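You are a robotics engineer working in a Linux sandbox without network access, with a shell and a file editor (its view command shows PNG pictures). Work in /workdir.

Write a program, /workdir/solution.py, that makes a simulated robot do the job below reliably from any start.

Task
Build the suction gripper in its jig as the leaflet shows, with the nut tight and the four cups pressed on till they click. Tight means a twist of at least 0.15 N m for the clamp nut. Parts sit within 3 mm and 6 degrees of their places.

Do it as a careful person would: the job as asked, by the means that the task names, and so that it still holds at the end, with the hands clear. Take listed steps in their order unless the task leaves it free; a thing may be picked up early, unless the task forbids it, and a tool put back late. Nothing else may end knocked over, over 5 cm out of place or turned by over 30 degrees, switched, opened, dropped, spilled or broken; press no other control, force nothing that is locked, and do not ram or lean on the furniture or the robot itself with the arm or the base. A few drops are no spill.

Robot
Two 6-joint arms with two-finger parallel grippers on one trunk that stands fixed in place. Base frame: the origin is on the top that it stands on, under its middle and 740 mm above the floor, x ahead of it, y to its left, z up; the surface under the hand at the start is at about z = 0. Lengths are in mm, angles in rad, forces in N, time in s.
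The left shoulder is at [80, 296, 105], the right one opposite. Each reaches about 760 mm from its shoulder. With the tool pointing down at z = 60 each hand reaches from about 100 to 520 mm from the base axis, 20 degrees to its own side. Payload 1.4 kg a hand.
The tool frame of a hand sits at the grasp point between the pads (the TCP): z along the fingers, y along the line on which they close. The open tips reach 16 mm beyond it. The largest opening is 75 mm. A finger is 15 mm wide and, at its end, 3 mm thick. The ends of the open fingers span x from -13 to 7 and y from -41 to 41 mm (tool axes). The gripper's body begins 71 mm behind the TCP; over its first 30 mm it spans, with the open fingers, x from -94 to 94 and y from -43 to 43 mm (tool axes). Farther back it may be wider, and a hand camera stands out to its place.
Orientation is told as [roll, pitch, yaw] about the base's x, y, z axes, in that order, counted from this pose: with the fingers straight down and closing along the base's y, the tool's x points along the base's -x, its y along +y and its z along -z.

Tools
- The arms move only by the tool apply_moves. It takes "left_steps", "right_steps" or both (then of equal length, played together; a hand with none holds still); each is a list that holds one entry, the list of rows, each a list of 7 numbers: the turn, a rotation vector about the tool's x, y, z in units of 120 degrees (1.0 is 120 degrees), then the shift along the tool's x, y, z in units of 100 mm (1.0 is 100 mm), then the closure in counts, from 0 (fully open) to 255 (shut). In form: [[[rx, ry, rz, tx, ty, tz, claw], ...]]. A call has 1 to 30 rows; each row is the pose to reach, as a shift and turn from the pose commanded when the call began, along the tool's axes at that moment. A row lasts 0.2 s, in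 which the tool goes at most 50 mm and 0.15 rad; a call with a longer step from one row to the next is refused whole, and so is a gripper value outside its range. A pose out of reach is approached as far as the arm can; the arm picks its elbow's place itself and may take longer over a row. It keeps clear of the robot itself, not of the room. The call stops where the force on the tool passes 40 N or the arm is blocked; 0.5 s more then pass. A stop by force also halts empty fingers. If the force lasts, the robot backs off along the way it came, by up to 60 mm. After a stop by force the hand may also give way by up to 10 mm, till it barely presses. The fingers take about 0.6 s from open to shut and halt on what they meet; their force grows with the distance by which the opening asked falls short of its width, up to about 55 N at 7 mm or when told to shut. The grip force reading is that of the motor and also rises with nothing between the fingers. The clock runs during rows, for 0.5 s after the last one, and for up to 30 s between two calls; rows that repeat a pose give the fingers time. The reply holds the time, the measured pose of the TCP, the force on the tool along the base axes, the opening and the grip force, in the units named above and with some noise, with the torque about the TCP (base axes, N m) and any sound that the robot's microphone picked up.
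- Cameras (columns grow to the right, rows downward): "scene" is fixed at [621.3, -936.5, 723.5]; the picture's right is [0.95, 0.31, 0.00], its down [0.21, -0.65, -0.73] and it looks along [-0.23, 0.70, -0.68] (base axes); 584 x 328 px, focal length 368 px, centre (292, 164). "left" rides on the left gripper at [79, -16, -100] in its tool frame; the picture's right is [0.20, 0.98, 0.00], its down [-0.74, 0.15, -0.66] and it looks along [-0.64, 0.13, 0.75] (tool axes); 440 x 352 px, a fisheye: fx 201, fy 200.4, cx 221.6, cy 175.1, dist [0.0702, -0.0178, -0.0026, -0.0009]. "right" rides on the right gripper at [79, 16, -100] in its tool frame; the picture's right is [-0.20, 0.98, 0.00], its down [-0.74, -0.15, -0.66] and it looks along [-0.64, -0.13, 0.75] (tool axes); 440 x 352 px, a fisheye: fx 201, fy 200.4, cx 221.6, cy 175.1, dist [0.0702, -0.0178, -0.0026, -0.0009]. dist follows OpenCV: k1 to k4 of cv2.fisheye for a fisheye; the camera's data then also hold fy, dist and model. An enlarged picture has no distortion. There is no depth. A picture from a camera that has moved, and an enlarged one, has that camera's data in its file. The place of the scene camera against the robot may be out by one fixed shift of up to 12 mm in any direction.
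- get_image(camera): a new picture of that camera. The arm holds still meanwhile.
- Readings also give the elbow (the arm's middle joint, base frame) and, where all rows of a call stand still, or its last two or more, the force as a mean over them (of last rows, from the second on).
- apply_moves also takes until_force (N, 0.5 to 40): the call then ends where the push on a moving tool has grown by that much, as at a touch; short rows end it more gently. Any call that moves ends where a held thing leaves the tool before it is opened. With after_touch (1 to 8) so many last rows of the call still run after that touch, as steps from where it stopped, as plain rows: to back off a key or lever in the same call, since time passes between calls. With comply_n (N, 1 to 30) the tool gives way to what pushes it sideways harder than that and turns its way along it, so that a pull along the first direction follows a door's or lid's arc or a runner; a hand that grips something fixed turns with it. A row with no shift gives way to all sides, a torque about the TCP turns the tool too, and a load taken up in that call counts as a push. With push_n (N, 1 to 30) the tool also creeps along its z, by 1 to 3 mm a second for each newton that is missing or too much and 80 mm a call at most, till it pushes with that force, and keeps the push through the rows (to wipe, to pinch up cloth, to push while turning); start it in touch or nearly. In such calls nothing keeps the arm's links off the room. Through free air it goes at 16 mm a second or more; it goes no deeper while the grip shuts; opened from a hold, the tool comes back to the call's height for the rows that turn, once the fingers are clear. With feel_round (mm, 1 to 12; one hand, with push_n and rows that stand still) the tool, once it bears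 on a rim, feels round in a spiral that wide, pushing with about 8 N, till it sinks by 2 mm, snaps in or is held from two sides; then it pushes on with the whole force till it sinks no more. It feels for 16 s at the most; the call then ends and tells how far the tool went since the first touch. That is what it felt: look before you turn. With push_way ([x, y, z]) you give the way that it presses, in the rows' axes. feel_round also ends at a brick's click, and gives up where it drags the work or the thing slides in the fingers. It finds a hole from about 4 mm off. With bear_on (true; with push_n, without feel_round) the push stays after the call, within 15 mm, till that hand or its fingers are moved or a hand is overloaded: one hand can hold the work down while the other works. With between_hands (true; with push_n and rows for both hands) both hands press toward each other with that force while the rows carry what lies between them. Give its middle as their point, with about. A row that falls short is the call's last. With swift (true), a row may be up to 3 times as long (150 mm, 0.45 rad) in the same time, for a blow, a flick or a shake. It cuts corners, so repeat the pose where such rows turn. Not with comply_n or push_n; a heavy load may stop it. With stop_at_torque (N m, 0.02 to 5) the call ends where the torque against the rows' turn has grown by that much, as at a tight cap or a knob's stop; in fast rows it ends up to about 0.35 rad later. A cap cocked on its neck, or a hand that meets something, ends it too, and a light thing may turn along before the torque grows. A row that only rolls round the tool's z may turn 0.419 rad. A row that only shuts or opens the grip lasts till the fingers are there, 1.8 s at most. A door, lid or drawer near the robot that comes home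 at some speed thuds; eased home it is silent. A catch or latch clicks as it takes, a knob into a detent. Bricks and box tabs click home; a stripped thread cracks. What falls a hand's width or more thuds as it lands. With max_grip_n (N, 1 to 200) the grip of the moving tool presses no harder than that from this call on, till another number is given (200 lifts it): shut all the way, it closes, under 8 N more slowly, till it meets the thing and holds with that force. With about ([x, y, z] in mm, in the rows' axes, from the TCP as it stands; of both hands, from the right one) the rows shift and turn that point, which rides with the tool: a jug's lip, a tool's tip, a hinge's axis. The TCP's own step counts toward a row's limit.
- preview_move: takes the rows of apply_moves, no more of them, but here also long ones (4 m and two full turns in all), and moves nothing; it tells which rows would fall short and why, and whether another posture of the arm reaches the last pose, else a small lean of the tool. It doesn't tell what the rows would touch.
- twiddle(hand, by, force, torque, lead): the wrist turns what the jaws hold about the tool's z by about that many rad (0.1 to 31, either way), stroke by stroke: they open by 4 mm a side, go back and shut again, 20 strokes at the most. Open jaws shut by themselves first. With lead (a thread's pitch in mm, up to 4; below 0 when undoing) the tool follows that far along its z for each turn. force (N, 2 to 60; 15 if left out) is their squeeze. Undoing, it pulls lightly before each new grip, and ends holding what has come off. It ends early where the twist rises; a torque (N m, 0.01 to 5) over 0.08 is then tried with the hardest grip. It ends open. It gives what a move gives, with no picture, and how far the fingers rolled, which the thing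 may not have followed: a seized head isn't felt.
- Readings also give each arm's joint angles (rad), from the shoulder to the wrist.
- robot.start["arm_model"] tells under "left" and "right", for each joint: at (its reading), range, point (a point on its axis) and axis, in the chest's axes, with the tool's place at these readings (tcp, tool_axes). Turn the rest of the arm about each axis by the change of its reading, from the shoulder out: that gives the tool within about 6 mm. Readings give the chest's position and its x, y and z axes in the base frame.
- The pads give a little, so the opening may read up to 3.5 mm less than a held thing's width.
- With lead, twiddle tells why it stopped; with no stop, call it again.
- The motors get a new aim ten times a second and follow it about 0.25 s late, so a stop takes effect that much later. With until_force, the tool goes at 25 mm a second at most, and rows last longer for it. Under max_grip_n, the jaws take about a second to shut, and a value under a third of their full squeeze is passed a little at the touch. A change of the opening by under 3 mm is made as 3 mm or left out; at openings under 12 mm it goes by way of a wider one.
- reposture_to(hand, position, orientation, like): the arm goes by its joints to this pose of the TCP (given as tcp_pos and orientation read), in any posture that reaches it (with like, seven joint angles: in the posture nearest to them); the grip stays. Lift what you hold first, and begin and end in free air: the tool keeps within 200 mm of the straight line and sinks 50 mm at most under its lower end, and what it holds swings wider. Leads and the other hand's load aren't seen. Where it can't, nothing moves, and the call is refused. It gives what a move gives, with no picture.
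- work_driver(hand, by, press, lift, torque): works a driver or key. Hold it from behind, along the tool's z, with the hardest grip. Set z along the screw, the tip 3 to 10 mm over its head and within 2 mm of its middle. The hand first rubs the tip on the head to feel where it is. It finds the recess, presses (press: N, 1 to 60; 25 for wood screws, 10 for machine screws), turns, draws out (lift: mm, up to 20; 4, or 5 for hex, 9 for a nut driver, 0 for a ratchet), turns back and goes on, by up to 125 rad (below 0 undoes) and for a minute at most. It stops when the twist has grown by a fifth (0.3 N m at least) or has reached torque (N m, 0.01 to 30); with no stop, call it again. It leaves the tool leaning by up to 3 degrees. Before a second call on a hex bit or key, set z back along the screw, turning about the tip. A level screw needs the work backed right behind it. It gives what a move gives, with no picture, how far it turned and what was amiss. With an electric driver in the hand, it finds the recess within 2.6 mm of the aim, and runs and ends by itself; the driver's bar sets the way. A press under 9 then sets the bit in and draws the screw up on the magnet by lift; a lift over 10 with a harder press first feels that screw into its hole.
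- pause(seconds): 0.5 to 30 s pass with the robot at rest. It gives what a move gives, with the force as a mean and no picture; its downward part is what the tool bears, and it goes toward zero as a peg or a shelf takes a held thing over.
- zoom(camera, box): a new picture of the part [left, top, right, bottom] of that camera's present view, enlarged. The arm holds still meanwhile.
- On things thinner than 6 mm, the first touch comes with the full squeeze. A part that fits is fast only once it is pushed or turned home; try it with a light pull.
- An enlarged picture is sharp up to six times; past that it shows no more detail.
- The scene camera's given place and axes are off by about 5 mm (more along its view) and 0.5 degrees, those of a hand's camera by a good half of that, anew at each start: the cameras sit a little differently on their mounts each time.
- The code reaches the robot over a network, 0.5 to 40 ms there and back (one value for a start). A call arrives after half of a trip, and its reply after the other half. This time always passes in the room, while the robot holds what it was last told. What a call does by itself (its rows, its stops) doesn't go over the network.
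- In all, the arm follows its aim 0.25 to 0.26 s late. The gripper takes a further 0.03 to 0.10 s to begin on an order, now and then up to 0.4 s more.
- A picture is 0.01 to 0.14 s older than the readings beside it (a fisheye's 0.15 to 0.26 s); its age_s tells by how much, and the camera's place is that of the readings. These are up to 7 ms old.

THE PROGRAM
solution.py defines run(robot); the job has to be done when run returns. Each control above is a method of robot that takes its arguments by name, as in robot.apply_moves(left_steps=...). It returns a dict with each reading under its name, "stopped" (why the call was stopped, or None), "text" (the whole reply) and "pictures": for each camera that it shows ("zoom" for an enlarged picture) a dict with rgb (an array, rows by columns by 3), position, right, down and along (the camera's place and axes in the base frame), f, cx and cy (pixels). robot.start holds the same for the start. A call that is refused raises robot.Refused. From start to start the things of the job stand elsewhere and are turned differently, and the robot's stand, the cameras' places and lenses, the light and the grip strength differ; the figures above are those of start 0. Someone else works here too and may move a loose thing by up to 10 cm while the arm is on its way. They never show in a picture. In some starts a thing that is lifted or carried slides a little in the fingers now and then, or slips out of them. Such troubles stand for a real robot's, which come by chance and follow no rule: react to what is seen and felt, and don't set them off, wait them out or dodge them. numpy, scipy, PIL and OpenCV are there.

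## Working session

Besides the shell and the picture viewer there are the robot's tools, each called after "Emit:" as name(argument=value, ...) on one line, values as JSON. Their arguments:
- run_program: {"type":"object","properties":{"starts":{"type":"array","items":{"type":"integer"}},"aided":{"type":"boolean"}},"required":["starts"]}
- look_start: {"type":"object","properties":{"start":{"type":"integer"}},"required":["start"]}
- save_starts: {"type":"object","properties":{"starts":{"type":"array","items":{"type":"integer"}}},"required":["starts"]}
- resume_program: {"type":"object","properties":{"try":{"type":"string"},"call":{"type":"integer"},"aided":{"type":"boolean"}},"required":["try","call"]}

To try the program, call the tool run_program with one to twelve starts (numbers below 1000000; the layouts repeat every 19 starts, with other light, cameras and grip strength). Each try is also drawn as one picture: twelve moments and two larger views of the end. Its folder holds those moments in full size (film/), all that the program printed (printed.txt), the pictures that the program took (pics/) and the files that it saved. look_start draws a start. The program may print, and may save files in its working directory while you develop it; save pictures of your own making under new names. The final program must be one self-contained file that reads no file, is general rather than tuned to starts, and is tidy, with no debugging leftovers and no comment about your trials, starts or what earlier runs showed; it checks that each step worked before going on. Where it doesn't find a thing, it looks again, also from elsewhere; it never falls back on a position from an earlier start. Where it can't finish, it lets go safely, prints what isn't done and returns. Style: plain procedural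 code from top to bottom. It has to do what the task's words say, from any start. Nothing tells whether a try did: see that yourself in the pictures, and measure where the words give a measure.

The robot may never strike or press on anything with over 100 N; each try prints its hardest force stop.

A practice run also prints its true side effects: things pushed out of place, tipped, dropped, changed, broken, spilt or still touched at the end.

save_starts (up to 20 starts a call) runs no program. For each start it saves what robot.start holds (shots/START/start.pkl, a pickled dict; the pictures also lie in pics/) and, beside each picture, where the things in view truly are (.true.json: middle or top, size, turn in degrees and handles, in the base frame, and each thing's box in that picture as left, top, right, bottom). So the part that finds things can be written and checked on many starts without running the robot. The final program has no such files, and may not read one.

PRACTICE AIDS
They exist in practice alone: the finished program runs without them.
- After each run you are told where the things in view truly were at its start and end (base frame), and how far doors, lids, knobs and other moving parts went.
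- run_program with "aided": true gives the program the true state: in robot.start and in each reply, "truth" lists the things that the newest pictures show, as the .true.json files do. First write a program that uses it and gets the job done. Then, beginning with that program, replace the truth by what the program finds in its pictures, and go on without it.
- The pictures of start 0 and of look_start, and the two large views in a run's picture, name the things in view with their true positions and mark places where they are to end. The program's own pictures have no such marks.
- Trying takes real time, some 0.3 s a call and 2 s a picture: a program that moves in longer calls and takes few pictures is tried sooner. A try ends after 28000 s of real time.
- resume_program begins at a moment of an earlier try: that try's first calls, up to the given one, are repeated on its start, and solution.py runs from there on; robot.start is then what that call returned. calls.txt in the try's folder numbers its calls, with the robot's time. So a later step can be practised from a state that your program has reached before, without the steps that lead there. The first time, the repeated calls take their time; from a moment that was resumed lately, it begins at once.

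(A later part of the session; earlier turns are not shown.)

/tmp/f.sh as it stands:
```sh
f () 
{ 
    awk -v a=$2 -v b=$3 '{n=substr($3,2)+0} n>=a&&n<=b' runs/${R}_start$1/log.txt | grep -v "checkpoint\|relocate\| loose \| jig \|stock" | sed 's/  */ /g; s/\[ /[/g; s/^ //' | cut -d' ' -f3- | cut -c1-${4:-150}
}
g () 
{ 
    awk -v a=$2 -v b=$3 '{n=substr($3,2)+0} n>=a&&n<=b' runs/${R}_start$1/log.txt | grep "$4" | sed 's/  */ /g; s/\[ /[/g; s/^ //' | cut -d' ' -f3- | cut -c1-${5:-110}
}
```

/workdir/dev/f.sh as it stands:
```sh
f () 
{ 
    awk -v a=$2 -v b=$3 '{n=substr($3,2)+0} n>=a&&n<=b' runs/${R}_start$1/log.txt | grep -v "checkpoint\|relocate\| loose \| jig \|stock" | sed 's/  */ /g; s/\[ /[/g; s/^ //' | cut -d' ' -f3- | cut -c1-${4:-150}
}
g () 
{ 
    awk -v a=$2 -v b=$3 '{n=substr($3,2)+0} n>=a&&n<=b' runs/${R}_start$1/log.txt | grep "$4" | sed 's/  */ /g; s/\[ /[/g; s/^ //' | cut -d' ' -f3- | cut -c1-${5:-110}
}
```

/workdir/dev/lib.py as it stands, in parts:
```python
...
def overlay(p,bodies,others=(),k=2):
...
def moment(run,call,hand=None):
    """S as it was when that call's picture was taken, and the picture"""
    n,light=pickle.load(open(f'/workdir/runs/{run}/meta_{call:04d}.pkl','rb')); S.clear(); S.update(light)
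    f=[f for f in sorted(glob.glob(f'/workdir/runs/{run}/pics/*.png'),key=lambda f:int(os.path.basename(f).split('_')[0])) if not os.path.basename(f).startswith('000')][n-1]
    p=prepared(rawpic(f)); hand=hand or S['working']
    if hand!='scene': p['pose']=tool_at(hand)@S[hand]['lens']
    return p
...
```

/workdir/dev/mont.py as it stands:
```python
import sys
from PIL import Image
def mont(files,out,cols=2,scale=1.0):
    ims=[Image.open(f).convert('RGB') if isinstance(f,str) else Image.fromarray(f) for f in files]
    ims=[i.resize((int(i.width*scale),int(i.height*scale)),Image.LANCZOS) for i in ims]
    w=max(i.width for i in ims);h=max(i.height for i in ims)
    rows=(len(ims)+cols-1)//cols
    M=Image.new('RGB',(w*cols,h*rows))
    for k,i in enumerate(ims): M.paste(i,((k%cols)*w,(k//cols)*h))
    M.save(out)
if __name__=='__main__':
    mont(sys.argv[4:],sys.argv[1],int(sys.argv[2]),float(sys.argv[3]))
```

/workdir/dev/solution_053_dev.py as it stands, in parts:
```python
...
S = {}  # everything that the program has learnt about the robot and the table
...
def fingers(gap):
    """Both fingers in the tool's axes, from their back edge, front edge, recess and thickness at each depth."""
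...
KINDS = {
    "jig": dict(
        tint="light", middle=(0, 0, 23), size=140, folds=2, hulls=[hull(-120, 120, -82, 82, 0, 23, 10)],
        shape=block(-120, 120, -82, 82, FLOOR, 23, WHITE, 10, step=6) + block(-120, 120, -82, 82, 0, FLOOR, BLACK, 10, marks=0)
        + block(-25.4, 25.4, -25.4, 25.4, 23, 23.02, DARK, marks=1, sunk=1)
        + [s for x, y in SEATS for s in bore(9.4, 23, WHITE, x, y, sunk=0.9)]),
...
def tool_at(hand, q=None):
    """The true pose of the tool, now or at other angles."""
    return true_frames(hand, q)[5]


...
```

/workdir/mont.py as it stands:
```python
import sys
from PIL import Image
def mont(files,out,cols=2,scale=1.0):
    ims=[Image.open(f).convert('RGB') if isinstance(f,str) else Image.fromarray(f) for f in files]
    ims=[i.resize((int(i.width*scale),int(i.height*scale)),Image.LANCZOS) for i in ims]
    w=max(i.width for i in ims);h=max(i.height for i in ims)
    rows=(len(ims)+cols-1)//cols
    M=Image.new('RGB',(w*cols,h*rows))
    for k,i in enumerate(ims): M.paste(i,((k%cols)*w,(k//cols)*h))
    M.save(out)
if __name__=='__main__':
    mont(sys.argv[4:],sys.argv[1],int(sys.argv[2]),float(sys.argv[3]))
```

```bash
cd /workdir && sed -n 2031,2400p solution.py; sed -n 817,833p solution.py
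```

```text
    return [(cost[k], tools[k], ways[k]) for k in able[np.argsort(cost[able] - promise / 10)[:60]]]


def rake(thing):
    """Draws a part that can't be gripped where it lies to a better place. Returns whether there was a way."""
    hand, T = min(HANDS, key=lambda hand: norm(middle_of(thing)[:2] - S[hand]["base"][:2])), at_rest(thing)
    holes = [] if lean_of(T) else GRIPS[thing["kind"]].get("holes", [])
    choices = rakings(hand, thing, []) + (rakings(hand, thing, holes) if holes else [])
    gains = [dragged(hand, thing, tool, way)[0] for _, tool, way in choices]
    best = min((k for k, gain in enumerate(gains) if gain > 12), key=lambda k: choices[k][0] - gains[k] / 15, default=None)
    if best is None:
        return False
    grasp, way = inv(T) @ choices[best][1], choices[best][2]
    if approach(hand, thing, grasp, 0):
        _, path, pose = dragged(hand, thing, thing["pose"] @ grasp, way)
        glide(hand, above(hand, path[0], 14, 0))
        if len(path) > 1 and settle(hand, shift(-way) @ path[0], 5, 1.2, TIP[None], rounds=4) < 4:
            sink_to(hand, path[0, 2, 3])
            follow(hand, np.vstack([S[hand]["q"], angles_for(hand, path[1:])]), lead=bearing(hand, TIP, [0, 0, -2]))
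            thing.update(pose=pose, strayed=True)
        rise(hand, 90)
        if not review(hand, thing):
            forget(thing)
    return True


def squared(kind, grip):
    """A part's pose in the tool's axes after the pads have centred it and turned it square to themselves."""
    own = moved(inv(grip), PAD)
    closing = grip[1, :3] * [1, 1, 0]
    if len(GRIPS[kind]["headings"]) == 2:
        closing = np.round(closing)
    closing = unit(closing)
    pivot = moved(grip, own - closing * (own @ closing))
    R = motion([0, 0, 0, *np.cross(grip[:3, :3] @ closing, [0, 1, 0])])
    return shift(pivot * [1, 0, 1]) @ R @ shift(-pivot) @ grip


def let_go(hand, state, pose):
    """Opens the fingers and lifts them clear of the part, which is now at pose."""
    arm, thing = S[hand], S[hand]["load"]
    set_gap(hand, narrow_gap(thing["kind"]))
    arm["load"] = None
    thing.update(state=state, pose=pose)
    rise(hand, max(corners_of(thing["kind"], pose)[:, 2].max() + 32 - tool_at(hand)[2, 3], 25))
    reset_aim(hand)


def put(hand, place):
    """Sets the held part down on the table."""
    arm, kind = S[hand], S[hand]["load"]["kind"]
    places = twins(kind, place)
    cost = effort(hand, shift(0, 0, 3) @ places @ inv(arm["grip"]), wide_gap(kind), surroundings(hand))
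    place = places[cost.argmin()]
    if cost.min() == np.inf or not go_to(hand, angles_for(hand, above(hand, place @ inv(arm["grip"]), 60, arm["gap"]))) or not holding(hand):
        return False
    check_grip(hand, peek(hand, corners_of(kind, tool_at(hand) @ arm["grip"]), 25))
    T = place @ inv(arm["grip"])
    glide(hand, above(hand, T, 4, arm["gap"]))
    glide(hand, shift(0, 0, -2) @ T, step=3)
    let_go(hand, "loose", on_table(kind, tool_at(hand) @ arm["grip"]))
    return True


def built_shape():
    jig = S["jig"]["pose"]
    return KINDS["jig"]["shape"] + [part for thing in things(state="built") if thing["kind"] != "spring"
                                    for part in placed(KINDS[thing["kind"]]["shape"], inv(jig) @ thing["pose"])]


def check_grip(hand, picture):
    """Measures how the held part sits in the fingers.

    Unless the picture clearly shows that it has slid or turned, it still sits nearly as it was taken.
    """
    arm, kind, tool = S[hand], S[hand]["load"]["kind"], tool_at(hand)
    if arm["gap"] < GRIPS[kind]["width"] - 5:  # it is squeezed out of shape
        return
    hiding, known, shape = bodies(hand, but=[arm["load"]]), tool @ arm["taken"], KINDS[kind]["shape"]
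    pad, play = shift(moved(tool, PAD)) @ turn(2, np.arctan2(-tool[0, 1], tool[1, 1])), np.array(GRIPS[kind]["play"])
    depths = np.arange(3, corners_of(kind, known)[:, 2].max() - moved(tool, TIP)[2], 3)
    turns = [pad @ turn(axis, k * play[3 + axis]) @ inv(pad) for axis in np.flatnonzero(play[3:] > 0.05) for k in (1, -1, 2, -2)]
    coarse = fit_pose([picture], shape, known, play, hiding, narrowing(picture, kind, known, 4), pad)[0]
    slid, merit = known, 0.0
    for start in [tool @ arm["grip"], coarse, *np.array([shift(0, 0, -depth) for depth in (*depths, -3, -6)] + turns) @ known]:
        if merit < 0.7:
            fit = fit_pose([picture], shape, start, play, hiding, [], pad, finish=narrowing(picture, kind, known, 2.5))
            slid, merit = fit[:2] if fit[1] > merit + 0.1 else (slid, merit)
    T, share, _, _ = fit_pose([picture], shape, known, [0.25, 0.15, 0.25, 0.002, 0.003, 0.003], hiding, [], pad,
                              0.5 * vector(inv(pad) @ slid @ inv(known) @ pad), finish=narrowing(picture, kind, known, 1.3))
    if merit > max(share + 0.15, 0.5):
        T, share, arm["taken"] = slid, merit, inv(tool) @ nearest_twin(kind, slid, known)
    if share > 0.5:
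        arm["grip"] = inv(tool) @ nearest_twin(kind, T, known)


def seat_in(hand, picture, seat):
    """Measures the jig, with what is built in it, in a picture. Returns the seat as this arm now sees it."""
    jig, px = S["jig"]["pose"], scale_at(picture, seat[:3, 3])
    hiding = bodies(hand, but=[S["jig"], *[thing for thing in things(state="built") if thing["kind"] != "spring"]])
    seen, share, count, doubt = fit_pose([picture], built_shape(), jig, [2, 2, 0.7, 0.003, 0.003, 0.006], hiding,
                                         [max(3 * px, 5), max(1.5 * px, 4)], shift(seat[:3, 3]), finish=[max(px, 3), 2.5])
    return seen @ inv(jig) @ seat if share > 0.4 and count > 15 else seat


def aim_at(hand, seat):
    """Measures the held part and the jig in one picture. Returns the seat as this arm now sees it."""
    arm, kind = S[hand], S[hand]["load"]["kind"]
    picture = peek(hand, np.vstack([corners_of(kind, tool_at(hand) @ arm["grip"]), moved(seat, GRIPS[kind]["keys"])]), 14)
    check_grip(hand, picture)
    seen = seat_in(hand, picture, seat)
    return seen


def inspect(hand, thing):
    """Looks at a part that has been let go in its seat. Returns how far it stands over that; None if it doesn't show there."""
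    kind, seat = thing["kind"], thing["pose"]
    for margin in (25, 50, 80):
        picture = peek(hand, corners_of(kind, seat), margin)
        seen, hiding, best = seat_in(hand, picture, seat), bodies(hand, but=[thing]), (None, 0.0)
        for height in [0, -2, *np.arange(3, GRIPS[kind]["entry"] + 1, 3)]:
            if best[1] < 0.7:
                fit = fit_pose([picture], KINDS[kind]["shape"], shift(0, 0, height) @ seen, [1, 1, 2, 0.01, 0.01, 0.02], hiding, [],
                               finish=narrowing(picture, kind, seen, 2.5))
                best = fit[:2] if fit[1] > best[1] + 0.15 else best
        if best[1] > 0.5 and ((inv(seen) @ best[0])[2, 3] < 3 or margin == 80):
            return (inv(seen) @ best[0])[2, 3]
        rise(hand, 15)
    return None


def over(hand, seat):
    """Where the held part is, in the axes of its seat."""
    return inv(seat) @ tool_at(hand) @ S[hand]["grip"]


def line_up(hand, seat, aside):
    """Holds the part just over its seat, so that sinking brings it to the mouth.

    Returns the seat as the arm sees it; None if the part is gone or can't be brought there.
    """
    arm, about = S[hand], GRIPS[S[hand]["load"]["kind"]]
    for look in range(4):
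        if not holding(hand):
            return None
        seen = aim_at(hand, seat)
        meeting, keys = shift(*aside, about["entry"] - 0.5) @ seen @ inv(arm["grip"]), moved(arm["grip"], about["keys"])
        if look == 3 or (look and miss_of(hand, meeting, keys) < 0.5 + 0.2 * look):
            break
        if look == 0:
            glide(hand, shift(0, 0, 12) @ meeting, step=8)
        settle(hand, meeting, 7, 0.5, keys)
    return seen if miss_of(hand, meeting, keys) < 2.5 else None


def work_down(hand, seen, height):
    """Lets the part down to a height over its seat, shaking it where it catches. Returns whether it got there."""
    sides = [1.3, 2.0, 2.6]
    while holding(hand) and norm(over(hand, seen)[:2, 3]) < 6:
        before = over(hand, seen)[2, 3]
        if before <= height or not sides:
            return before <= height
        wiggle(hand, S[hand]["grip"][:3, 3], 2.5, sides[0], 150)
        if over(hand, seen)[2, 3] > before - 1:
            sides.pop(0)
    return False


def lower_in(hand, seen):
    """Lowers a part that is lined up. Returns whether it is home, or for the nut, on its thread."""
    arm, kind = S[hand], S[hand]["load"]["kind"]
    entry = GRIPS[kind]["entry"]
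    sink(hand, over(hand, seen)[2, 3] - entry + 6)
    if kind == "nut":
        wiggle(hand, arm["grip"][:3, 3], 2.5, 1.3, 150)
        return abs(over(hand, seen)[2, 3] - THREAD) < 2.5 and norm(over(hand, seen)[:2, 3]) < 4
    if not work_down(hand, seen, entry - 4):
        return False
    glide(hand, shift(0, 0, -3) @ seen @ inv(arm["grip"]), step=4)
    return work_down(hand, seen, 3.5 if kind == "cup" else 2)


def insert(hand, seat):
    """Puts the held part into its seat. Returns the seat as the arm sees it, if the part is home."""
    arm, kind = S[hand], S[hand]["load"]["kind"]
    entry = GRIPS[kind]["entry"]
    cost = seating_effort(arm["load"], shift(0, 0, 3) @ twins(kind, seat) @ inv(arm["grip"]))
    seat = twins(kind, seat)[cost.argmin()]
    if cost.min() == np.inf or not go_to(hand, angles_for(hand, above(hand, shift(0, 0, entry) @ seat @ inv(arm["grip"]), 30, arm["gap"]))):
        return None
    for aside in ASIDE:
        seen = line_up(hand, seat, aside)
        if seen is None or lower_in(hand, seen):
            return seen
        glide(hand, shift(0, 0, entry + 15 - over(hand, seen)[2, 3]) @ tool_at(hand), step=8)
    return None


# ---------------------------------------------------------- the nut, the cups

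PITCH = 1.25


def circle(hand, seat, height, drop=0.0):
    """Joint angles that take the upright tool clockwise round the nut, as far as the wrist allows."""
    way = seat[:2, 3] - S[hand]["base"][:2]
    turns, hold = np.linspace(-2, 2, 33), GRIPS["nut"]["holds"][0][2]
    tools = np.array([upright(*seat[:2, 3], np.arctan2(way[1], way[0]) - a, seat[2, 3] + hold + height - drop * a / 4)
                      @ DOWN @ shift(-PAD + [1.5, 0, 0]) for a in turns])
    path = angles_for(hand, tools)
    room, _ = clearance(tools, gripper_balls(hand, 45), surroundings(hand, things(state="built") + [S["jig"]]))
    return path[in_range(path, 0.05) & (room > 5)]


def twist_home(hand):
    """Twists the nut with over twice what is asked. Returns whether it stands still under that."""
    arm = S[hand]
    set_gap(hand, 0)
    for _ in range(14):
        q = arm["q"]
        order = q + bearing(hand, PAD, [0, 0, 0], -620)
        send(hand, [*np.linspace(q, order, 3), *[order] * 4])
        tight = abs(arm["q"][5] - q[5]) < 0.012 and abs(arm["torque"][2]) > 0.2 and holding(hand)
        if tight or arm["q"][5] > 1.9:
            break
    send(hand, [arm["q"]] * 2)
    return tight


def tighten(hand, seat):
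    """Screws the held nut down, stroke by stroke. Returns whether it is tight."""
    arm, height, snug = S[hand], THREAD, False
    for _ in range(20):
        if snug and twist_home(hand):
            return True
        set_gap(hand, 0, 18)
        if not holding(hand):
            return False
        path, heading, before = circle(hand, seat, height + 0.5, PITCH * 4 / (2 * np.pi)), yaw_of(tool_at(hand)), len(S["heard"])
        follow(hand, np.vstack([arm["q"], path[path[:, 5] > arm["q"][5] + 0.05]]), lead=bearing(hand, PAD, [0, 0, -2]), stop_at_torque=0.2)
        height = max(height - PITCH * ((heading - yaw_of(tool_at(hand)) + 0.3) % (2 * np.pi) - 0.3) / (2 * np.pi), 0)
        snug = "torque grew" in S["heard"][before:] or height == 0
        if not snug or arm["q"][5] > 1.3:
            set_gap(hand, 42)
            path = circle(hand, seat, height + 0.5)[::-1]
            follow(hand, np.vstack([arm["q"], path[path[:, 5] < arm["q"][5]]]))
    return False


def press_home(hand, since):
    """Pushes the held cup down, harder each time. Returns whether it has clicked."""
    arm = S[hand]
    for push in (19, 26, 32, 36):
        q = arm["q"]
        down = q + lag(q, SHOULDER) + bearing(hand, arm["grip"][:3, 3], [0, 0, -push])
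        send(hand, [*np.linspace(q, down, 4)[1:], down, down, *np.linspace(down, q, 3)[1:], q])
        if re.search("snap|click", S["heard"][since:]):
            return True
    return False


# ------------------------------------------------------------------ the job

def seats():
    """Each part's place in the jig, in the leaflet's order; of two like places, the farther one comes first."""
    jig, base = S["front"], S[S["main"]]["base"]
    posts = sorted(SEATS, key=lambda xy: -norm(moved(jig, [*xy, 0]) - base))
    order = [("hub", 0, 0, FLOOR), *[("stem", x, y, FLOOR) for x, y in posts], ("long arm", 0, 0, 32.5), ("short arm", 0, 0, 32.5),
             ("ejector", 0, 0, 48.5), ("nut", 0, 0, 70.5), *[("spring", x, y, 48.5) for x, y in posts], *[("cup", x, y, 72.5) for x, y in posts]]
    return [(kind, jig @ shift(x, y, z)) for kind, x, y, z in order]


def fit_in(hand, seat):
    """Seats the held part, makes it fast if it needs that, and lets go. Returns whether it sits there."""
    arm, thing, since = S[hand], S[hand]["load"], len(S["heard"])
    kind, seen = thing["kind"], insert(hand, seat)
    if seen is None or (kind == "nut" and not tighten(hand, seen)) or (kind == "cup" and not press_home(hand, since)):
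        return False
    seat = nearest_twin(kind, seat, seen)
    grasp = inv(seat) @ tool_at(hand)
    let_go(hand, "built", seat)
    height = inspect(hand, thing)
    if height is None:
        forget(thing)
    elif height > 3 and kind not in ("nut", "cup"):
        thing["pose"] = shift(0, 0, height) @ seat
        grab(hand, thing, grasp)
    return height is not None and height <= 3


def unload(hand):
    """Frees a hand after a step that failed: it sets its part down, or strikes it off if that has been dropped."""
    arm, thing = S[hand], S[hand]["load"]
    rise(hand, max(110 - tool_at(hand)[2, 3], GRIPS[thing["kind"]]["entry"] + 15))
    for place in resting_places(thing, 12, rest_of(thing["kind"], thing["pose"]))[0]:
        if not holding(hand) or put(hand, place):
            break
    if arm["load"] and not holding(hand):
        thing["pose"], arm["load"] = tool_at(hand), None
        forget(thing)
        set_gap(hand, 75)


def first_step(parts, seat):
    """The first of these parts for which there is a plan, and its first step."""
    return next(((thing, step) for thing in parts for step in [plan(thing, seat)] if step), (None, None))


def neighbours(part):
    """The loose parts that may hem in a part, the nearest first."""
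    gaps = [(min(distances(corners_of(thing["kind"], thing["pose"]), one).min() for one in hulls_of(part)), thing)
            for thing in things(state="loose") if thing is not part and thing["kind"] in GRIPS]
    return [thing for gap, thing in sorted(gaps, key=lambda pair: pair[0]) if gap < 80]


def bring(kind, seat):
    """Brings one part to its seat. Returns whether it is there."""
    for _ in range(14):
        if S["lost at"] is not None or not things(kind, "loose"):
            search(GRIPS)
        loose = sorted(things(kind, "loose"), key=lambda thing: (not thing["strayed"], norm(middle_of(thing) - S[S["main"]]["base"])))
        thing, step = first_step(loose, seat)
        if step is None and loose and plan(loose[0], seat, neighbours(loose[0])):
            thing, step = first_step(neighbours(loose[0]), None)
        if step is None and any(rake(thing) for thing in loose):
            continue
        if step is None:
            return False
        hand, grasp, place = step
        if not (approach(hand, thing, grasp, wide_gap(kind)) and grab(hand, thing, grasp)):
            thing["failures"].append(hand)
            continue
        if place is not None:
            put(hand, place)
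        elif fit_in(hand, seat):
            return True
        if S[hand]["load"]:
            unload(hand)
        if thing["state"] == "built":
            break
    return False


def build():
    """Brings all parts to their seats. Returns what is left undone, if anything."""
    order = seats()
    for step, (kind, seat) in enumerate(order):
        if not bring(kind, seat):
            return "these parts are not in place: " + ", ".join(kind for kind, _ in order[step:])


def withdraw():
    """Sets down whatever is still held, and parks both arms clear of the work."""
    for hand in sorted(HANDS, key=lambda hand: hand != S["working"]):
        if S[hand]["load"]:
            unload(hand)
        if not S[hand]["load"] and norm(S[hand]["q"] - S[hand]["rest"]) > 0.2:
            travel(hand, S[hand]["rest"], 75)


def run(robot):
    begin(robot)
    try:
        undone = survey() or build()
    except robot.Refused as refusal:
        undone = "the robot refused a move: %s" % refusal
    with contextlib.suppress(robot.Refused):
        withdraw()
    print("Not done: " + undone if undone else "The gripper is built.")
        adopt(hand, errors)
        off = inv(S["jig"]["pose"]) @ tool_at(hand, q) @ arm["lens"] @ seen
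        off = np.c_[off[:, :3, 3], Rotation.from_matrix(off[:, :3, :3]).as_rotvec()]
        up = (tool_at(hand, levels[:, :6]) @ arm["lens"])[:, 2]
        heights = np.sum(up[:, :3] * levels[:, 6:], 1) + up[:, 3]
        return np.r_[np.einsum("nij,ni->nj", weights, off).ravel(), heights / 0.8, errors / DOUBT]

    adopt(hand, least_squares(misses, arm["errors"], x_scale=DOUBT, loss="soft_l1", f_scale=2, max_nfev=25).x)


# ------------------------------------------------------------ keeping clear

FOOT_ZONE = [drum(38, 0, 170), hull(-44, 44, -116, 116, -50, 62, 38), hull(-50, 50, -81, 81, 0, 82, 49)]
MAST_ZONE = [drum(58, -50, 53), drum(25, 0, 100), drum(26, 0, 900, MAST)]
FOREARM = np.array([(0, 0, z, 38) for z in range(-245, 1, 49)] + [(60, 0, -245, 46), (55, 0, -205, 42)], float)
```

```bash
cd /workdir && source dev/f.sh; R=053; f 268 170 200 130; echo ...; f 268 380 410 130
```

```text
#170 in hand 0.71 [-0.15 0.01 0.02 -0.59 1.93 -1.08] 472
#170 miss 0.8
#175 settle [0.7, 0.8, 1.1, 1.5, 0.4] [2.05 1.79 -8.23 -2.36 4.09 2.71]
#176 in hand 0.79 [-0.12 0.01 0.07 -0.78 1.86 -1.1 ] 472
#176 miss 1.24
#180 settle [1.2, 2.3, 1.1, 0.7] [-0.74 -0.43 -4.5 -5.54 1.98 0.8 ]
#181 in hand 0.74 [-0.06 -0.03 0.01 -1.81 1.21 -0.24] 472
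#181 miss 0.49
#181 hover [3.59 -0.32 20.33 -15.48 -23.86 0.11] [0.7 -0.1 -0.4]
#182 sunk [1.32 1.06 11.16 -3.16 5.36 1.53] [-2.2 -1.3 2.3]
#183 wiggled [1. 0.59 10.85 -2.82 6.76 -2.34] [-2.1 -0.7 3.8]
#184 wiggled [1.15 0.86 10.77 -2.74 7.02 -2.23] [-2.2 -0.7 3.9]
#185 wiggled [0.81 3.1 10.37 6.4 7.96 -1.09] [-2.3 -1.5 3.8]
#185 RETRY hub
#186 UNLOAD hub 13.0
#189 in hand 0.68 [-0.03 0.04 0.13 -0.29 1.19 0.04] 368
#192 put [-3.87 1.14 0.88 4.3 14.87 2.22]
#195 plan hub [265.13 -439.58] right cost 0.2 tilt 12 to None
#198 measure hub 0.84 [-0.12 -0.17 -0.1 ] z 0.7 0
...
#381 inspect long arm 0.84 [0.05 0.13 -0.85 7.45 -0.36 1.57]
#381 plan short arm [589.55 -216.41] right cost 4.1 tilt 24 to None
#385 measure short arm 0.91 [0.16 -0.06 -0.18] z -0.36 0
#388 measure short arm 0.87 [0.22 -0.16 -0.04] z -0.21 0
#388 second [0.71 -1.87 0.07 0. ]
#393 settle [2.5, 2.9, 2.0, 6.9] [0.5 6.99 2.64 2.98 3.55 0.56]
#393 NOT THERE
#395 plan short arm [591.23 -218.41] right cost 6.3 tilt 24 to None
#399 measure short arm 0.94 [0.08 0.04 0.03] z 0.12 0
#403 measure short arm 0.94 [0.19 -0.01 0.19] z 0.44 0
#403 second [-0.23 1.15 0.26 0. ]
#406 settle [1.6, 0.5] [-0.37 -5.75 3.48 -2.96 1.6 1.69]
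#407 closed 23.6 [-1.09 0.07 -1.06 -6.55 -2.42 0.13] [-0.94 -0. -1.37 -0. -2.21 -0. ]
#410 in hand 0.89 [0.29 -0.05 0.25 0.1 0.03 -3.38] 383
#410 miss 10.98
```

```bash
cd /workdir && source dev/f.sh; R=053; grep -h "INSPECT\|UNLOAD\|FORGET\|HEARD\|RESYNC\|no way\|NOT HELD\|anchor\|plan\|LOST\|RETRY\|NOT THERE\|raked" runs/053_start281/log.txt | grep -v "heard: snap\|torque grew" | sed 's/  */ /g; s/^ //' | cut -d' ' -f3- | cut -c1-110
```

```text
#112 plan hub [435.6 256.63] left cost 0.3 tilt 12 to None
#118 plan hub [400.26 303.52] left cost 1.1 tilt 12 to None
#156 plan stem [143.1 371.94] no grip
#156 plan stem [198.51 574.25] left cost 0.2 tilt 12 to None
#195 plan stem [143.1 371.94] no grip
#195 plan stem [296.47 654.34] left cost 0.2 tilt 12 to None
#232 plan stem [143.1 371.94] no grip
#232 plan stem [206.53 762.78] left cost 0.5 tilt 12 to None
#269 plan stem [143.1 371.94] no grip
#269 plan stem [143.1 371.94] no grip
#279 raked [ 0.95 -3.55 -1.97] [-0.7 -1.4 -1.1]
#281 plan stem [143.23 377.12] right cost 14.5 tilt 60 to [474.57 205.01]
#286 plan stem [142.59 374.82] left cost 33.9 tilt 12 to [217.7 49.2]
#307 plan stem [216.66 48.71] left cost 0.7 tilt 12 to None
#343 plan long arm [415.11 445.78] left cost 3.9 tilt 0 to None
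#377 UNLOAD long arm 23.5
#386 plan long arm [495.3 195.33] left cost 4.1 tilt 12 to None
#425 plan short arm [405.66 118.3 ] left cost 3.4 tilt 12 to None
#465 RETRY short arm
#493 plan ejector [ 414.08 -166.49] right cost 6.7 tilt 0 to [208.3 54.65]
#514 plan ejector [206.57 54.48] left cost 2.6 tilt 0 to None
#556 plan nut [ 168. -115.43] left cost 1.9 tilt 0 to None
#667 plan spring [356.4 455.13] left cost 2.0 tilt 12 to None
#691 plan spring [275.11 600.49] left cost 2.0 tilt 12 to None
#730 plan spring [461.99 533.47] left cost 2.0 tilt 12 to None
#757 plan spring [339.32 736.27] left cost 3.0 tilt 12 to None
#796 RESYNC None [ -3.43 -41.91 -74.43 78.71 5.15 0.17]
#801 RETRY spring
#828 RETRY spring
#851 RESYNC None [ 2.16 -44.61 -71.24 79.53 1.28 7.11]
#855 RETRY spring
#878 RESYNC None [ -6.59 -38.97 -74.94 73.6 5.83 2.57]
#883 RETRY spring
#906 RESYNC None [ 6.63 -44.59 -75.63 68.22 2.48 6.95]
#911 RETRY spring
#912 UNLOAD spring 14.3
#920 plan spring [493.78 320.05] left cost 2.6 tilt 0 to None
#924 plan spring [492.87 317.35] left cost 10.3 tilt 24 to [252.83 553.46] FALLEN 90 -> 90
#943 plan spring [252.95 554.19] left cost 6.2 tilt 28 to [518.11 475.63] FALLEN 90 -> 11
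#963 plan spring [519.66 473.8 ] left cost 3.0 tilt 12 to None
#1001 plan cup [ 73.18 147.12] left cost 0.7 tilt 12 to None
#1046 plan cup [260.74 -16.31] left cost 0.2 tilt 12 to None
#1083 plan cup [295.18 -96.72] left cost 0.2 tilt 12 to None
#1126 plan cup [ 242.11 -196.43] left cost 4.3 tilt 24 to [169.1 -17.1]
#1149 plan cup [170.69 -16.44] left cost 0.7 tilt 0 to None
```

```bash
cd /workdir && source dev/f.sh; R=053; f 281 757 835 125; ls runs/053_start281 runs/053_start281/pics | head -20; grep -n "#79[3-7]\|^79[3-7]" runs/053_start281/calls.txt | cut -c1-200
```

```text
#757 inspect spring 0.85 [0.28 0.55 0.05 -0.53 2.21 0.81]
#757 plan spring [339.32 736.27] left cost 3.0 tilt 12 to None
#761 measure spring 0.82 [0.03 0.17 -0.04] z -0.04 0
#765 measure spring 0.64 [0.1 0.55 -0.03] z -0.03 0
#765 second [0.84 4.81 0.01 0. ]
#770 settle [1.7, 1.5, 0.9] [0.38 2.72 -3.89 4.34 6.32 -0.46]
#772 closed 14.3 [-3.93 -0.31 0.32 2.83 -12.59 -0.69] [-4.18 0. 0.27 0.03 -12.88 0.12]
#775 SLID spring 0.49 0.74 [-0.04 -0.07 -3.01 0.06 1.21 -0.05]
#775 in hand 0.74 [-0.04 -0.07 -3.01 0.06 1.21 -0.05] 730
#775 miss 5.6
#781 settle [1.9, 1.4, 1.5, 1.1, 1.2] [2.91 -2.78 2.29 0.75 3.86 3.57]
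#782 in hand 0.72 [-0.07 0. -0.1 -0.02 0.03 -0. ] 846
#782 miss 1.6
#787 settle [1.2, 1.8, 1.2, 1.2, 1.3] [1.17 -2.46 -0.23 1.61 7.01 2.5 ]
#788 in hand 0.69 [-0.04 0.01 -0.06 -0. -0.08 0.01] 827
#788 miss 1.36
#793 settle [1.7, 1.4, 1.5, 1.2, 1.2] [2.42 0.25 0.88 2.65 5.83 1.83]
#794 in hand 0.64 [-0.05 -0. -0.06 -0. -0.06 -0. ] 837
#794 miss 1.29
#794 hover [0.72 0.34 38.72 52.54 -5.52 1.11] [0. -2.8 -0.1]
#795 sunk [0.74 -0.93 27.53 -33.65 1.62 1.41] [1.1 0.2 -1.3]
#796 RESYNC None [-3.43 -41.91 -74.43 78.71 5.15 0.17]
#798 down [2.06 0.39 23.78 50.77 -9.4 -8.06] [-1.5 0.2 5.3]
#799 wiggled [2.18 -2.55 23.23 36.89 -8.73 -12. ] [-2.8 0.6 3.5]
#800 wiggled [3.46 -3.99 22.17 22.74 -14.54 -16.97] [1.4 -0.2 1.6]
#801 wiggled [4.14 -6.34 20.52 5.95 -18.34 -15.42] [0.4 -0.5 1.5]
#801 RETRY spring
#803 in hand 0.71 [-0.02 0.01 -0.01 0.01 -0.05 0.02] 876
#803 miss 9.87
#809 settle [1.5, 1.4, 1.3, 1.3, 1.3] [2.47 -5.04 3.64 1.81 3.92 0.81]
#810 in hand 0.65 [-0. 0.02 0.01 0.01 -0.08 0.04] 810
#810 miss 1.3
#815 settle [1.5, 1.3, 1.4, 1.2, 1.2] [-0.97 -3.4 0.57 2.72 3.83 -3.18]
#816 in hand 0.64 [0.02 0.02 0.03 0.06 -0.03 0.03] 827
#816 miss 1.23
#821 settle [1.3, 1.2, 1.4, 1.3, 1.3] [-1.03 -3.34 3.4 3.78 2.88 -3.66]
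#822 in hand 0.72 [-0. 0.02 -0.01 0.01 -0.02 0.03] 818
#822 miss 1.24
#822 hover [-0.07 1.9 38.53 54.67 -3.9 0.74] [2.4 -0.5 2.6]
#823 sunk [-0.46 0.32 26.48 -35.9 0.52 4.08] [-2.2 0.1 -2.2]
#825 down [0.42 2.94 20.21 56.56 -3.11 0.3 ] [-5.5 3.8 23.4]
#826 wiggled [-0.78 2.53 22.42 54.44 2.52 -3.24] [-1.7 2.2 4.9]
#827 wiggled [-0.86 3.04 22.86 58.6 2.84 -1.19] [-1.8 2.3 3.4]
#828 wiggled [-0.11 4.2 22.83 61.07 -1.28 -6.16] [-1.7 1.8 2.1]
#828 RETRY spring
#830 in hand 0.7 [0.02 0.02 0.04 0.01 0.15 0.02] 758
#830 miss 5.4
runs/053_start281:
calls.txt
data.pkl
film
film.png
log.txt
meta_0005.pkl
meta_0006.pkl
meta_0007.pkl
meta_0008.pkl
meta_0009.pkl
meta_0010.pkl
meta_0011.pkl
meta_0012.pkl
meta_0013.pkl
meta_0014.pkl
meta_0015.pkl
meta_0016.pkl
meta_0017.pkl
meta_0021.pkl
793:793 1664.0 s apply_moves
794:794 1664.1 s zoom
795:795 1666.8 s apply_moves
796:796 1669.5 s apply_moves
797:797 1670.2 s reposture_to
```

```bash
cd /workdir && source dev/f.sh; R=053; f 281 905 1001 125 | grep -v "settle\|miss" ; ls runs/053_start281/pics | sed -n '1,400p' | grep png | awk 'NR%12==0' | tr '\n' ' '; cat dev/lib.py | head -70
```

```text
#905 sunk [-2.29 -0.67 26.21 -41.97 -0.4 2.56] [-0.1 -1. -1. ]
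#906 RESYNC None [6.63 -44.59 -75.63 68.22 2.48 6.95]
#908 down [-0.23 4.35 24.72 67.42 -4.82 -1.83] [0.4 1.2 3.3]
#909 wiggled [-0.91 2.23 23.84 55.5 -3.01 -4.01] [-2.3 1. 3.8]
#910 wiggled [-0.58 2.34 24.04 55.5 -3.15 -5.94] [-1.7 0.5 4.1]
#911 wiggled [-0.39 3.21 24.42 55.71 -5.67 -6.36] [-1.1 0.9 3. ]
#911 RETRY spring
#912 UNLOAD spring 14.3
#915 in hand 0.68 [0.05 -0.02 0.04 0.02 -0.03 -0.04] 725
#917 put [1.93 0.63 1.95 1.63 -10.32 -1.78]
#920 plan spring [493.78 320.05] left cost 2.6 tilt 0 to None
#923 rests spring [(0.92, 90), (0.29, 0), (0.92, 90)]
#923 close-up spring 0.92 [492.15 317.2 ] 90
#923 lost spring [-1.63 -2.85]
#924 rests spring [(0.94, 90), (0.29, 0), (0.95, 90)]
#924 measure spring 0.73 [-0.43 0.12 -0.11] z 7.64 90
#924 plan spring [492.87 317.35] left cost 10.3 tilt 24 to [252.83 553.46] FALLEN 90 -> 90
#927 measure spring 0.72 [0.1 0.44 -0.02] z 7.73 90
#930 measure spring 0.77 [0.37 -0.41 -0.08] z 7.67 90
#930 second [-0.06 -0.41 -0.06 0. ]
#935 closed 14.3 [-1.28 -0.13 1.27 -1.74 1.81 -6.88] [-0.94 0.01 1.54 0.96 1.88 -0.43]
#938 SLID spring 0.71 0.95 [-0.21 0.32 -0.62 0.32 0.76 0.33]
#938 in hand 0.95 [-0.21 0.32 -0.62 0.32 0.76 0.33] 754
#940 put [0.21 -0.04 0.74 -0.85 -3.91 3.32]
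#943 plan spring [252.95 554.19] left cost 6.2 tilt 28 to [518.11 475.63] FALLEN 90 -> 11
#946 measure spring 0.6 [-0.52 0.49 0.06] z 7.81 90
#949 measure spring 0.53 [-0.45 0.19 0.04] z 7.79 90
#949 second [-5.37 1.98 0. 0. ]
#955 closed 14.7 [-1.16 -0.34 0.37 1.69 -1.12 -1.81] [-1.34 0.01 0.51 0.59 0.39 0.31]
#958 in hand 0.61 [0.02 -0.01 -0.11 -0.01 0.02 -0.01] 729
#960 put [0.32 -2.23 1.64 -2.55 -2.6 -5.81]
#963 plan spring [519.66 473.8 ] left cost 3.0 tilt 12 to None
#965 leaflet 0.7 38 [0.13 3.48 0.02 -0.01 0.4 -1.88]
#966 measure spring 0.85 [0.59 0.03 -0.22] z -0.22 0
#969 measure spring 0.79 [0.6 -0.21 -0.29] z -0.29 0
#969 second [-2.03 -0.56 -0.07 0. ]
#973 closed 14.5 [0.5 0.47 0.18 4.66 3.33 3.28] [0.79 0.01 0.42 0.87 4.48 4.07]
#976 in hand 0.71 [-0.04 0.04 -0.06 -0.02 -0.25 -0.01] 713
#983 in hand 0.77 [-0.03 0.04 -0.05 0.04 -0.17 0. ] 811
#989 in hand 0.74 [-0.04 0.04 -0.07 0.07 -0.1 -0. ] 799
#995 in hand 0.82 [-0.01 0.04 -0.05 0.02 -0.15 -0.01] 799
#995 hover [0.36 -0.71 39.2 -28.48 -48.11 -5.55] [1.9 -2.5 2.3]
#996 sunk [-0.48 -0.62 26.71 21.35 26.98 -7.92] [-1. 0.8 -1.8]
#997 down [1.2 -0.98 -1.03 -0.03 -7.29 -0.52] [0.8 0.4 1.4]
#1001 inspect spring 0.81 [0.32 -0.21 0.26 -2.24 0. 0.06]
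#1001 plan cup [73.18 147.12] left cost 0.7 tilt 12 to None
015_zoom.png 031_zoom.png 049_zoom.png 080_zoom.png 1010_zoom.png 1061_zoom.png 1116_zoom.png 1174_zoom.png 1223_zoom.png 140_zoom.png 201_zoom.png 273_zoom.png 332_zoom.png 394_zoom.png 468_zoom.png 538_zoom.png import glob,pickle,json,sys,os,time
for _f in sorted(glob.glob('/workdir/src/*.py')): exec(compile(open(_f).read(),_f,'exec'))
def log(*a): print(*a)
def show(*a): pass
def data(*a): pass
def milli(T): return vector(T) * [1, 1, 1, 1000, 1000, 1000]
from PIL import Image
sys.path.insert(0,'/workdir/dev')
from mont import mont
np.set_printoptions(precision=2,suppress=True,linewidth=200)
for _h,_y in (('left',300),('right',-300)): S.setdefault(_h,{})['base']=np.array([60,_y,105.])
def loadpic(f):
    p=json.load(open(f[:-4]+'.json')); p['rgb']=np.array(Image.open(f).convert('RGB')); return prepared(p)
def gam(im): return (255*(im/255.)**0.65).astype(np.uint8)
def overlay(p,bodies,others=(),k=2):
    im=cv2.resize(gam(p['rgb']),None,fx=k,fy=k,interpolation=cv2.INTER_CUBIC)
    for i,(sh,T) in enumerate(bodies):
        pts,n,ch=outline(p,sh,T,list(others)+[b for j,b in enumerate(bodies) if j!=i],2000,True)
        if not len(pts): continue
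        uv=pixels(p,moved(T,pts)); off,st=matches(p,uv,n,None,2.5)
        for u,o,s in zip(uv,off,st):
            cv2.circle(im,tuple((((u+.5)*k-.5)*16).round().astype(int)),20,(0,255,0) if abs(o)<1.2 and s>1.8 else (255,0,255),-1,cv2.LINE_AA,4)
    return im
def readT(r,h):
    T=np.eye(4); T[:3,:3]=Rotation.from_euler('xyz',r[h+'_orientation']).as_matrix()
    return shift(r[h+'_tcp_pos'])@T@DOWN
def cost(views,reach=3):
    tot=0;n=0
    for p,sh,T,others in views:
        pts,nr,ch=outline(p,sh,T,others,2000)
        if not len(pts): continue
        off,st=matches(p,pixels(p,moved(T,pts)),nr,ch,reach)
        tot+=np.sum(np.where(st>1.5,1-np.exp(-(off/(reach/2.5))**2),1)); n+=len(pts)
    return tot/n
def descend(f,x,steps,rounds=6,shrink=.6):
    x=np.array(x,float); steps=np.array(steps,float)*np.ones(len(x)); best=f(x)
    for r in range(rounds):
        for i in range(len(x)):
            if not steps[i]: continue
            for s in (1,-1):
                moved_=False
                while True:
                    y=x.copy(); y[i]+=s*steps[i]; c=f(y)
                    if c<best: best,x,moved_=c,y,True
                    else: break
                if moved_: break
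        steps*=shrink
    return x,best
def rawpic(f):
    p=json.load(open(f[:-4]+'.json')); p['rgb']=np.array(Image.open(f).convert('RGB')); return p
class Replay:
    """gives back the pictures of a run from call n on"""
    def __init__(m,run,n): m.files=[f for f in sorted(glob.glob(f'/workdir/runs/{run}/pics/*.png')) if int(os.path.basename(f).split('_')[0])>=n]
    def get_image(m,camera): return dict(pictures={camera:rawpic(m.files.pop(0))})
    def zoom(m,**k): return dict(pictures=dict(zoom=rawpic(m.files.pop(0))))
def state(run,n=None):
    f=sorted(glob.glob(f'/workdir/runs/{run}/state_*.pkl'))[-1] if n is None else f'/workdir/runs/{run}/state_{n:04d}.pkl'
    S.clear(); S.update(pickle.load(open(f,'rb')))
def moment(run,call,hand=None):
    """S as it was when that call's picture was taken, and the picture"""
    n,light=pickle.load(open(f'/workdir/runs/{run}/meta_{call:04d}.pkl','rb')); S.clear(); S.update(light)
    f=[f for f in sorted(glob.glob(f'/workdir/runs/{run}/pics/*.png'),key=lambda f:int(os.path.basename(f).split('_')[0])) if not os.path.basename(f).startswith('000')][n-1]
    p=prepared(rawpic(f)); hand=hand or S['working']
    if hand!='scene': p['pose']=tool_at(hand)@S[hand]['lens']
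    return p
def records(run,kind=None):
    f=open(f'/workdir/runs/{run}/data.pkl','rb'); R=[]
    try:
        while True: R.append(pickle.load(f))
    except EOFError: return [r for r in R if kind in (None,r[1])]
```

View /workdir/runs/053_start281/film.png

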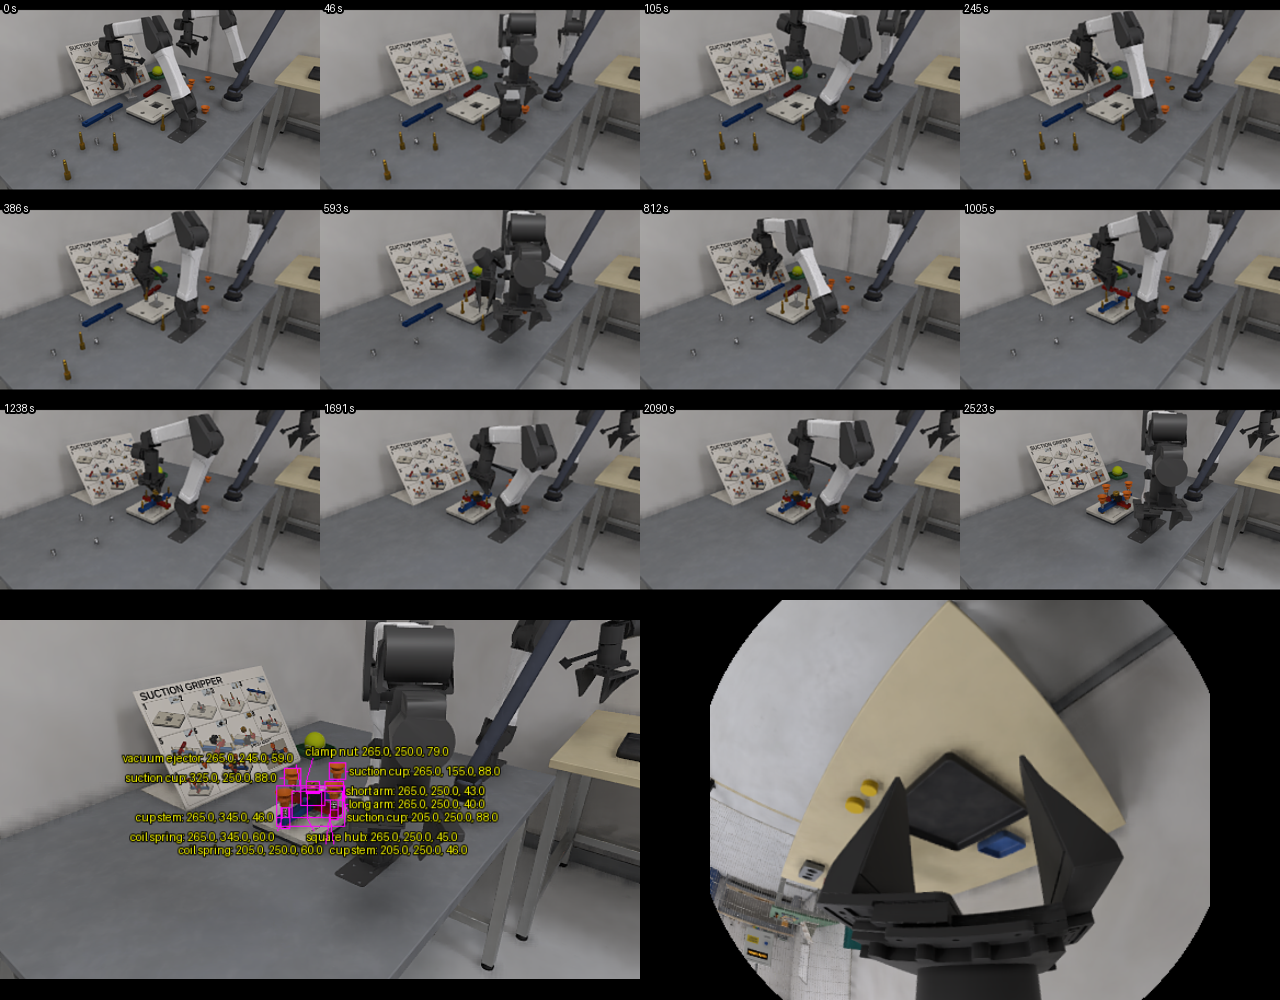

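```bash
cd /workdir && sed -n '70,90p' dev/lib.py; cat > /tmp/v.py <<'E'
exec(open('/workdir/dev/lib.py').read())
ims=[]
for call in (765,775,794,822,915,995):
    p=moment('053_start281',call)
    h=S['working']; arm=S[h]
    b=[(KINDS['spring']['shape'],tool_at(h)@arm['grip'])] if arm['load'] else []
    im=overlay(p,b+[(fingers(arm['gap']),tool_at(h))],k=1)
    ims.append(cv2.resize(im,(500,500)))
    if arm['load']: print(call,np.round(arm['grip'],2)[:3], arm['q'])
Image.fromarray(np.vstack([np.hstack(ims[:3]),np.hstack(ims[3:])])).save('/tmp/m.png')
E
python3 /tmp/v.py
```

```text
    except EOFError: return [r for r in R if kind in (None,r[1])]
from scipy.spatial import cKDTree
def pts_of(sh): E=np.vstack([s['edges'] for s in sh]); return E[:,:3]-E[:,12:]*[0,0,1]
def fit_dims(make,x0,sd,views,reaches=(6,5,4,3,3,2.5)):
    """views: [picture, T, hiding, spread]; refines T in place, returns params"""
    x=np.array(x0,float); sd=np.ones(len(x))*sd; x0=x.copy()
    for reach in reaches:
        sh=make(*x); E=pts_of(sh); tree=cKDTree(E)
        dE=[]
        for i in range(len(x)):
            y=x.copy(); y[i]+=1e-5; dE.append((pts_of(make(*y))-E)/1e-5)
        H=np.diag(1/sd**2); g=(x-x0)/sd**2; tot=[]
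        for v in views:
            p,T,hid,spread=v
            T=v[1]=fit_pose([p],sh,T,spread,hid,(),finish=(reach,))[0]
            pts,n,_=outline(p,sh,T,hid,faint=True); uv=pixels(p,moved(T,pts)); off,st=matches(p,uv,n,None,reach); idx=tree.query(pts)[1]
            Jx=np.array([np.sum((pixels(p,moved(T,pts+0.01*d[idx]))-uv)*n,1)/0.01 for d in dE])
            Jp=np.array([np.sum((pixels(p,moved(T@motion(e),pts))-uv)*n,1)/e.sum() for e in np.diag([.01]*3+[1e-4]*3)])
            w=np.clip((st-1)/3,0,1)/(1+(off/(0.35*reach))**2)**2
            A=np.linalg.inv((Jp*w)@Jp.T+np.diag(1/np.square(spread))); B=(Jx*w)@Jp.T
            H+=(Jx*w)@Jx.T-B@A@B.T; g+=(Jx*w)@-off-B@A@((Jp*w)@-off); tot.append(((abs(off)<1.2)&(st>1.8)).mean())
775 [[ 0.49 -0.85 -0.2  -1.84]
 [-0.87 -0.5   0.   -0.  ]
 [-0.1   0.17 -0.98 21.98]] [-0.35 -0.58  2.17  1.29 -0.12 -0.6 ]
794 [[ 0.49 -0.85 -0.2  -1.15]
 [-0.87 -0.5  -0.   -0.04]
 [-0.1   0.17 -0.98 24.97]] [-0.35 -0.65  2.29  1.19 -0.13 -0.61]
822 [[ 0.49 -0.85 -0.2  -1.23]
 [-0.87 -0.5  -0.   -0.03]
 [-0.1   0.17 -0.98 24.9 ]] [-0.35 -0.65  2.28  1.18 -0.13 -0.61]
915 [[ 0.49 -0.85 -0.2  -1.54]
 [-0.87 -0.5  -0.   -0.11]
 [-0.1   0.17 -0.98 23.89]] [ 0.04  0.51  1.32  1.16 -0.21 -1.34]
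995 [[-0.98 -0.   -0.21  3.56]
 [-0.    1.   -0.    0.05]
 [ 0.21  0.   -0.98 22.14]] [-0.35 -0.65  2.29  1.17 -0.14 -0.6 ]
```

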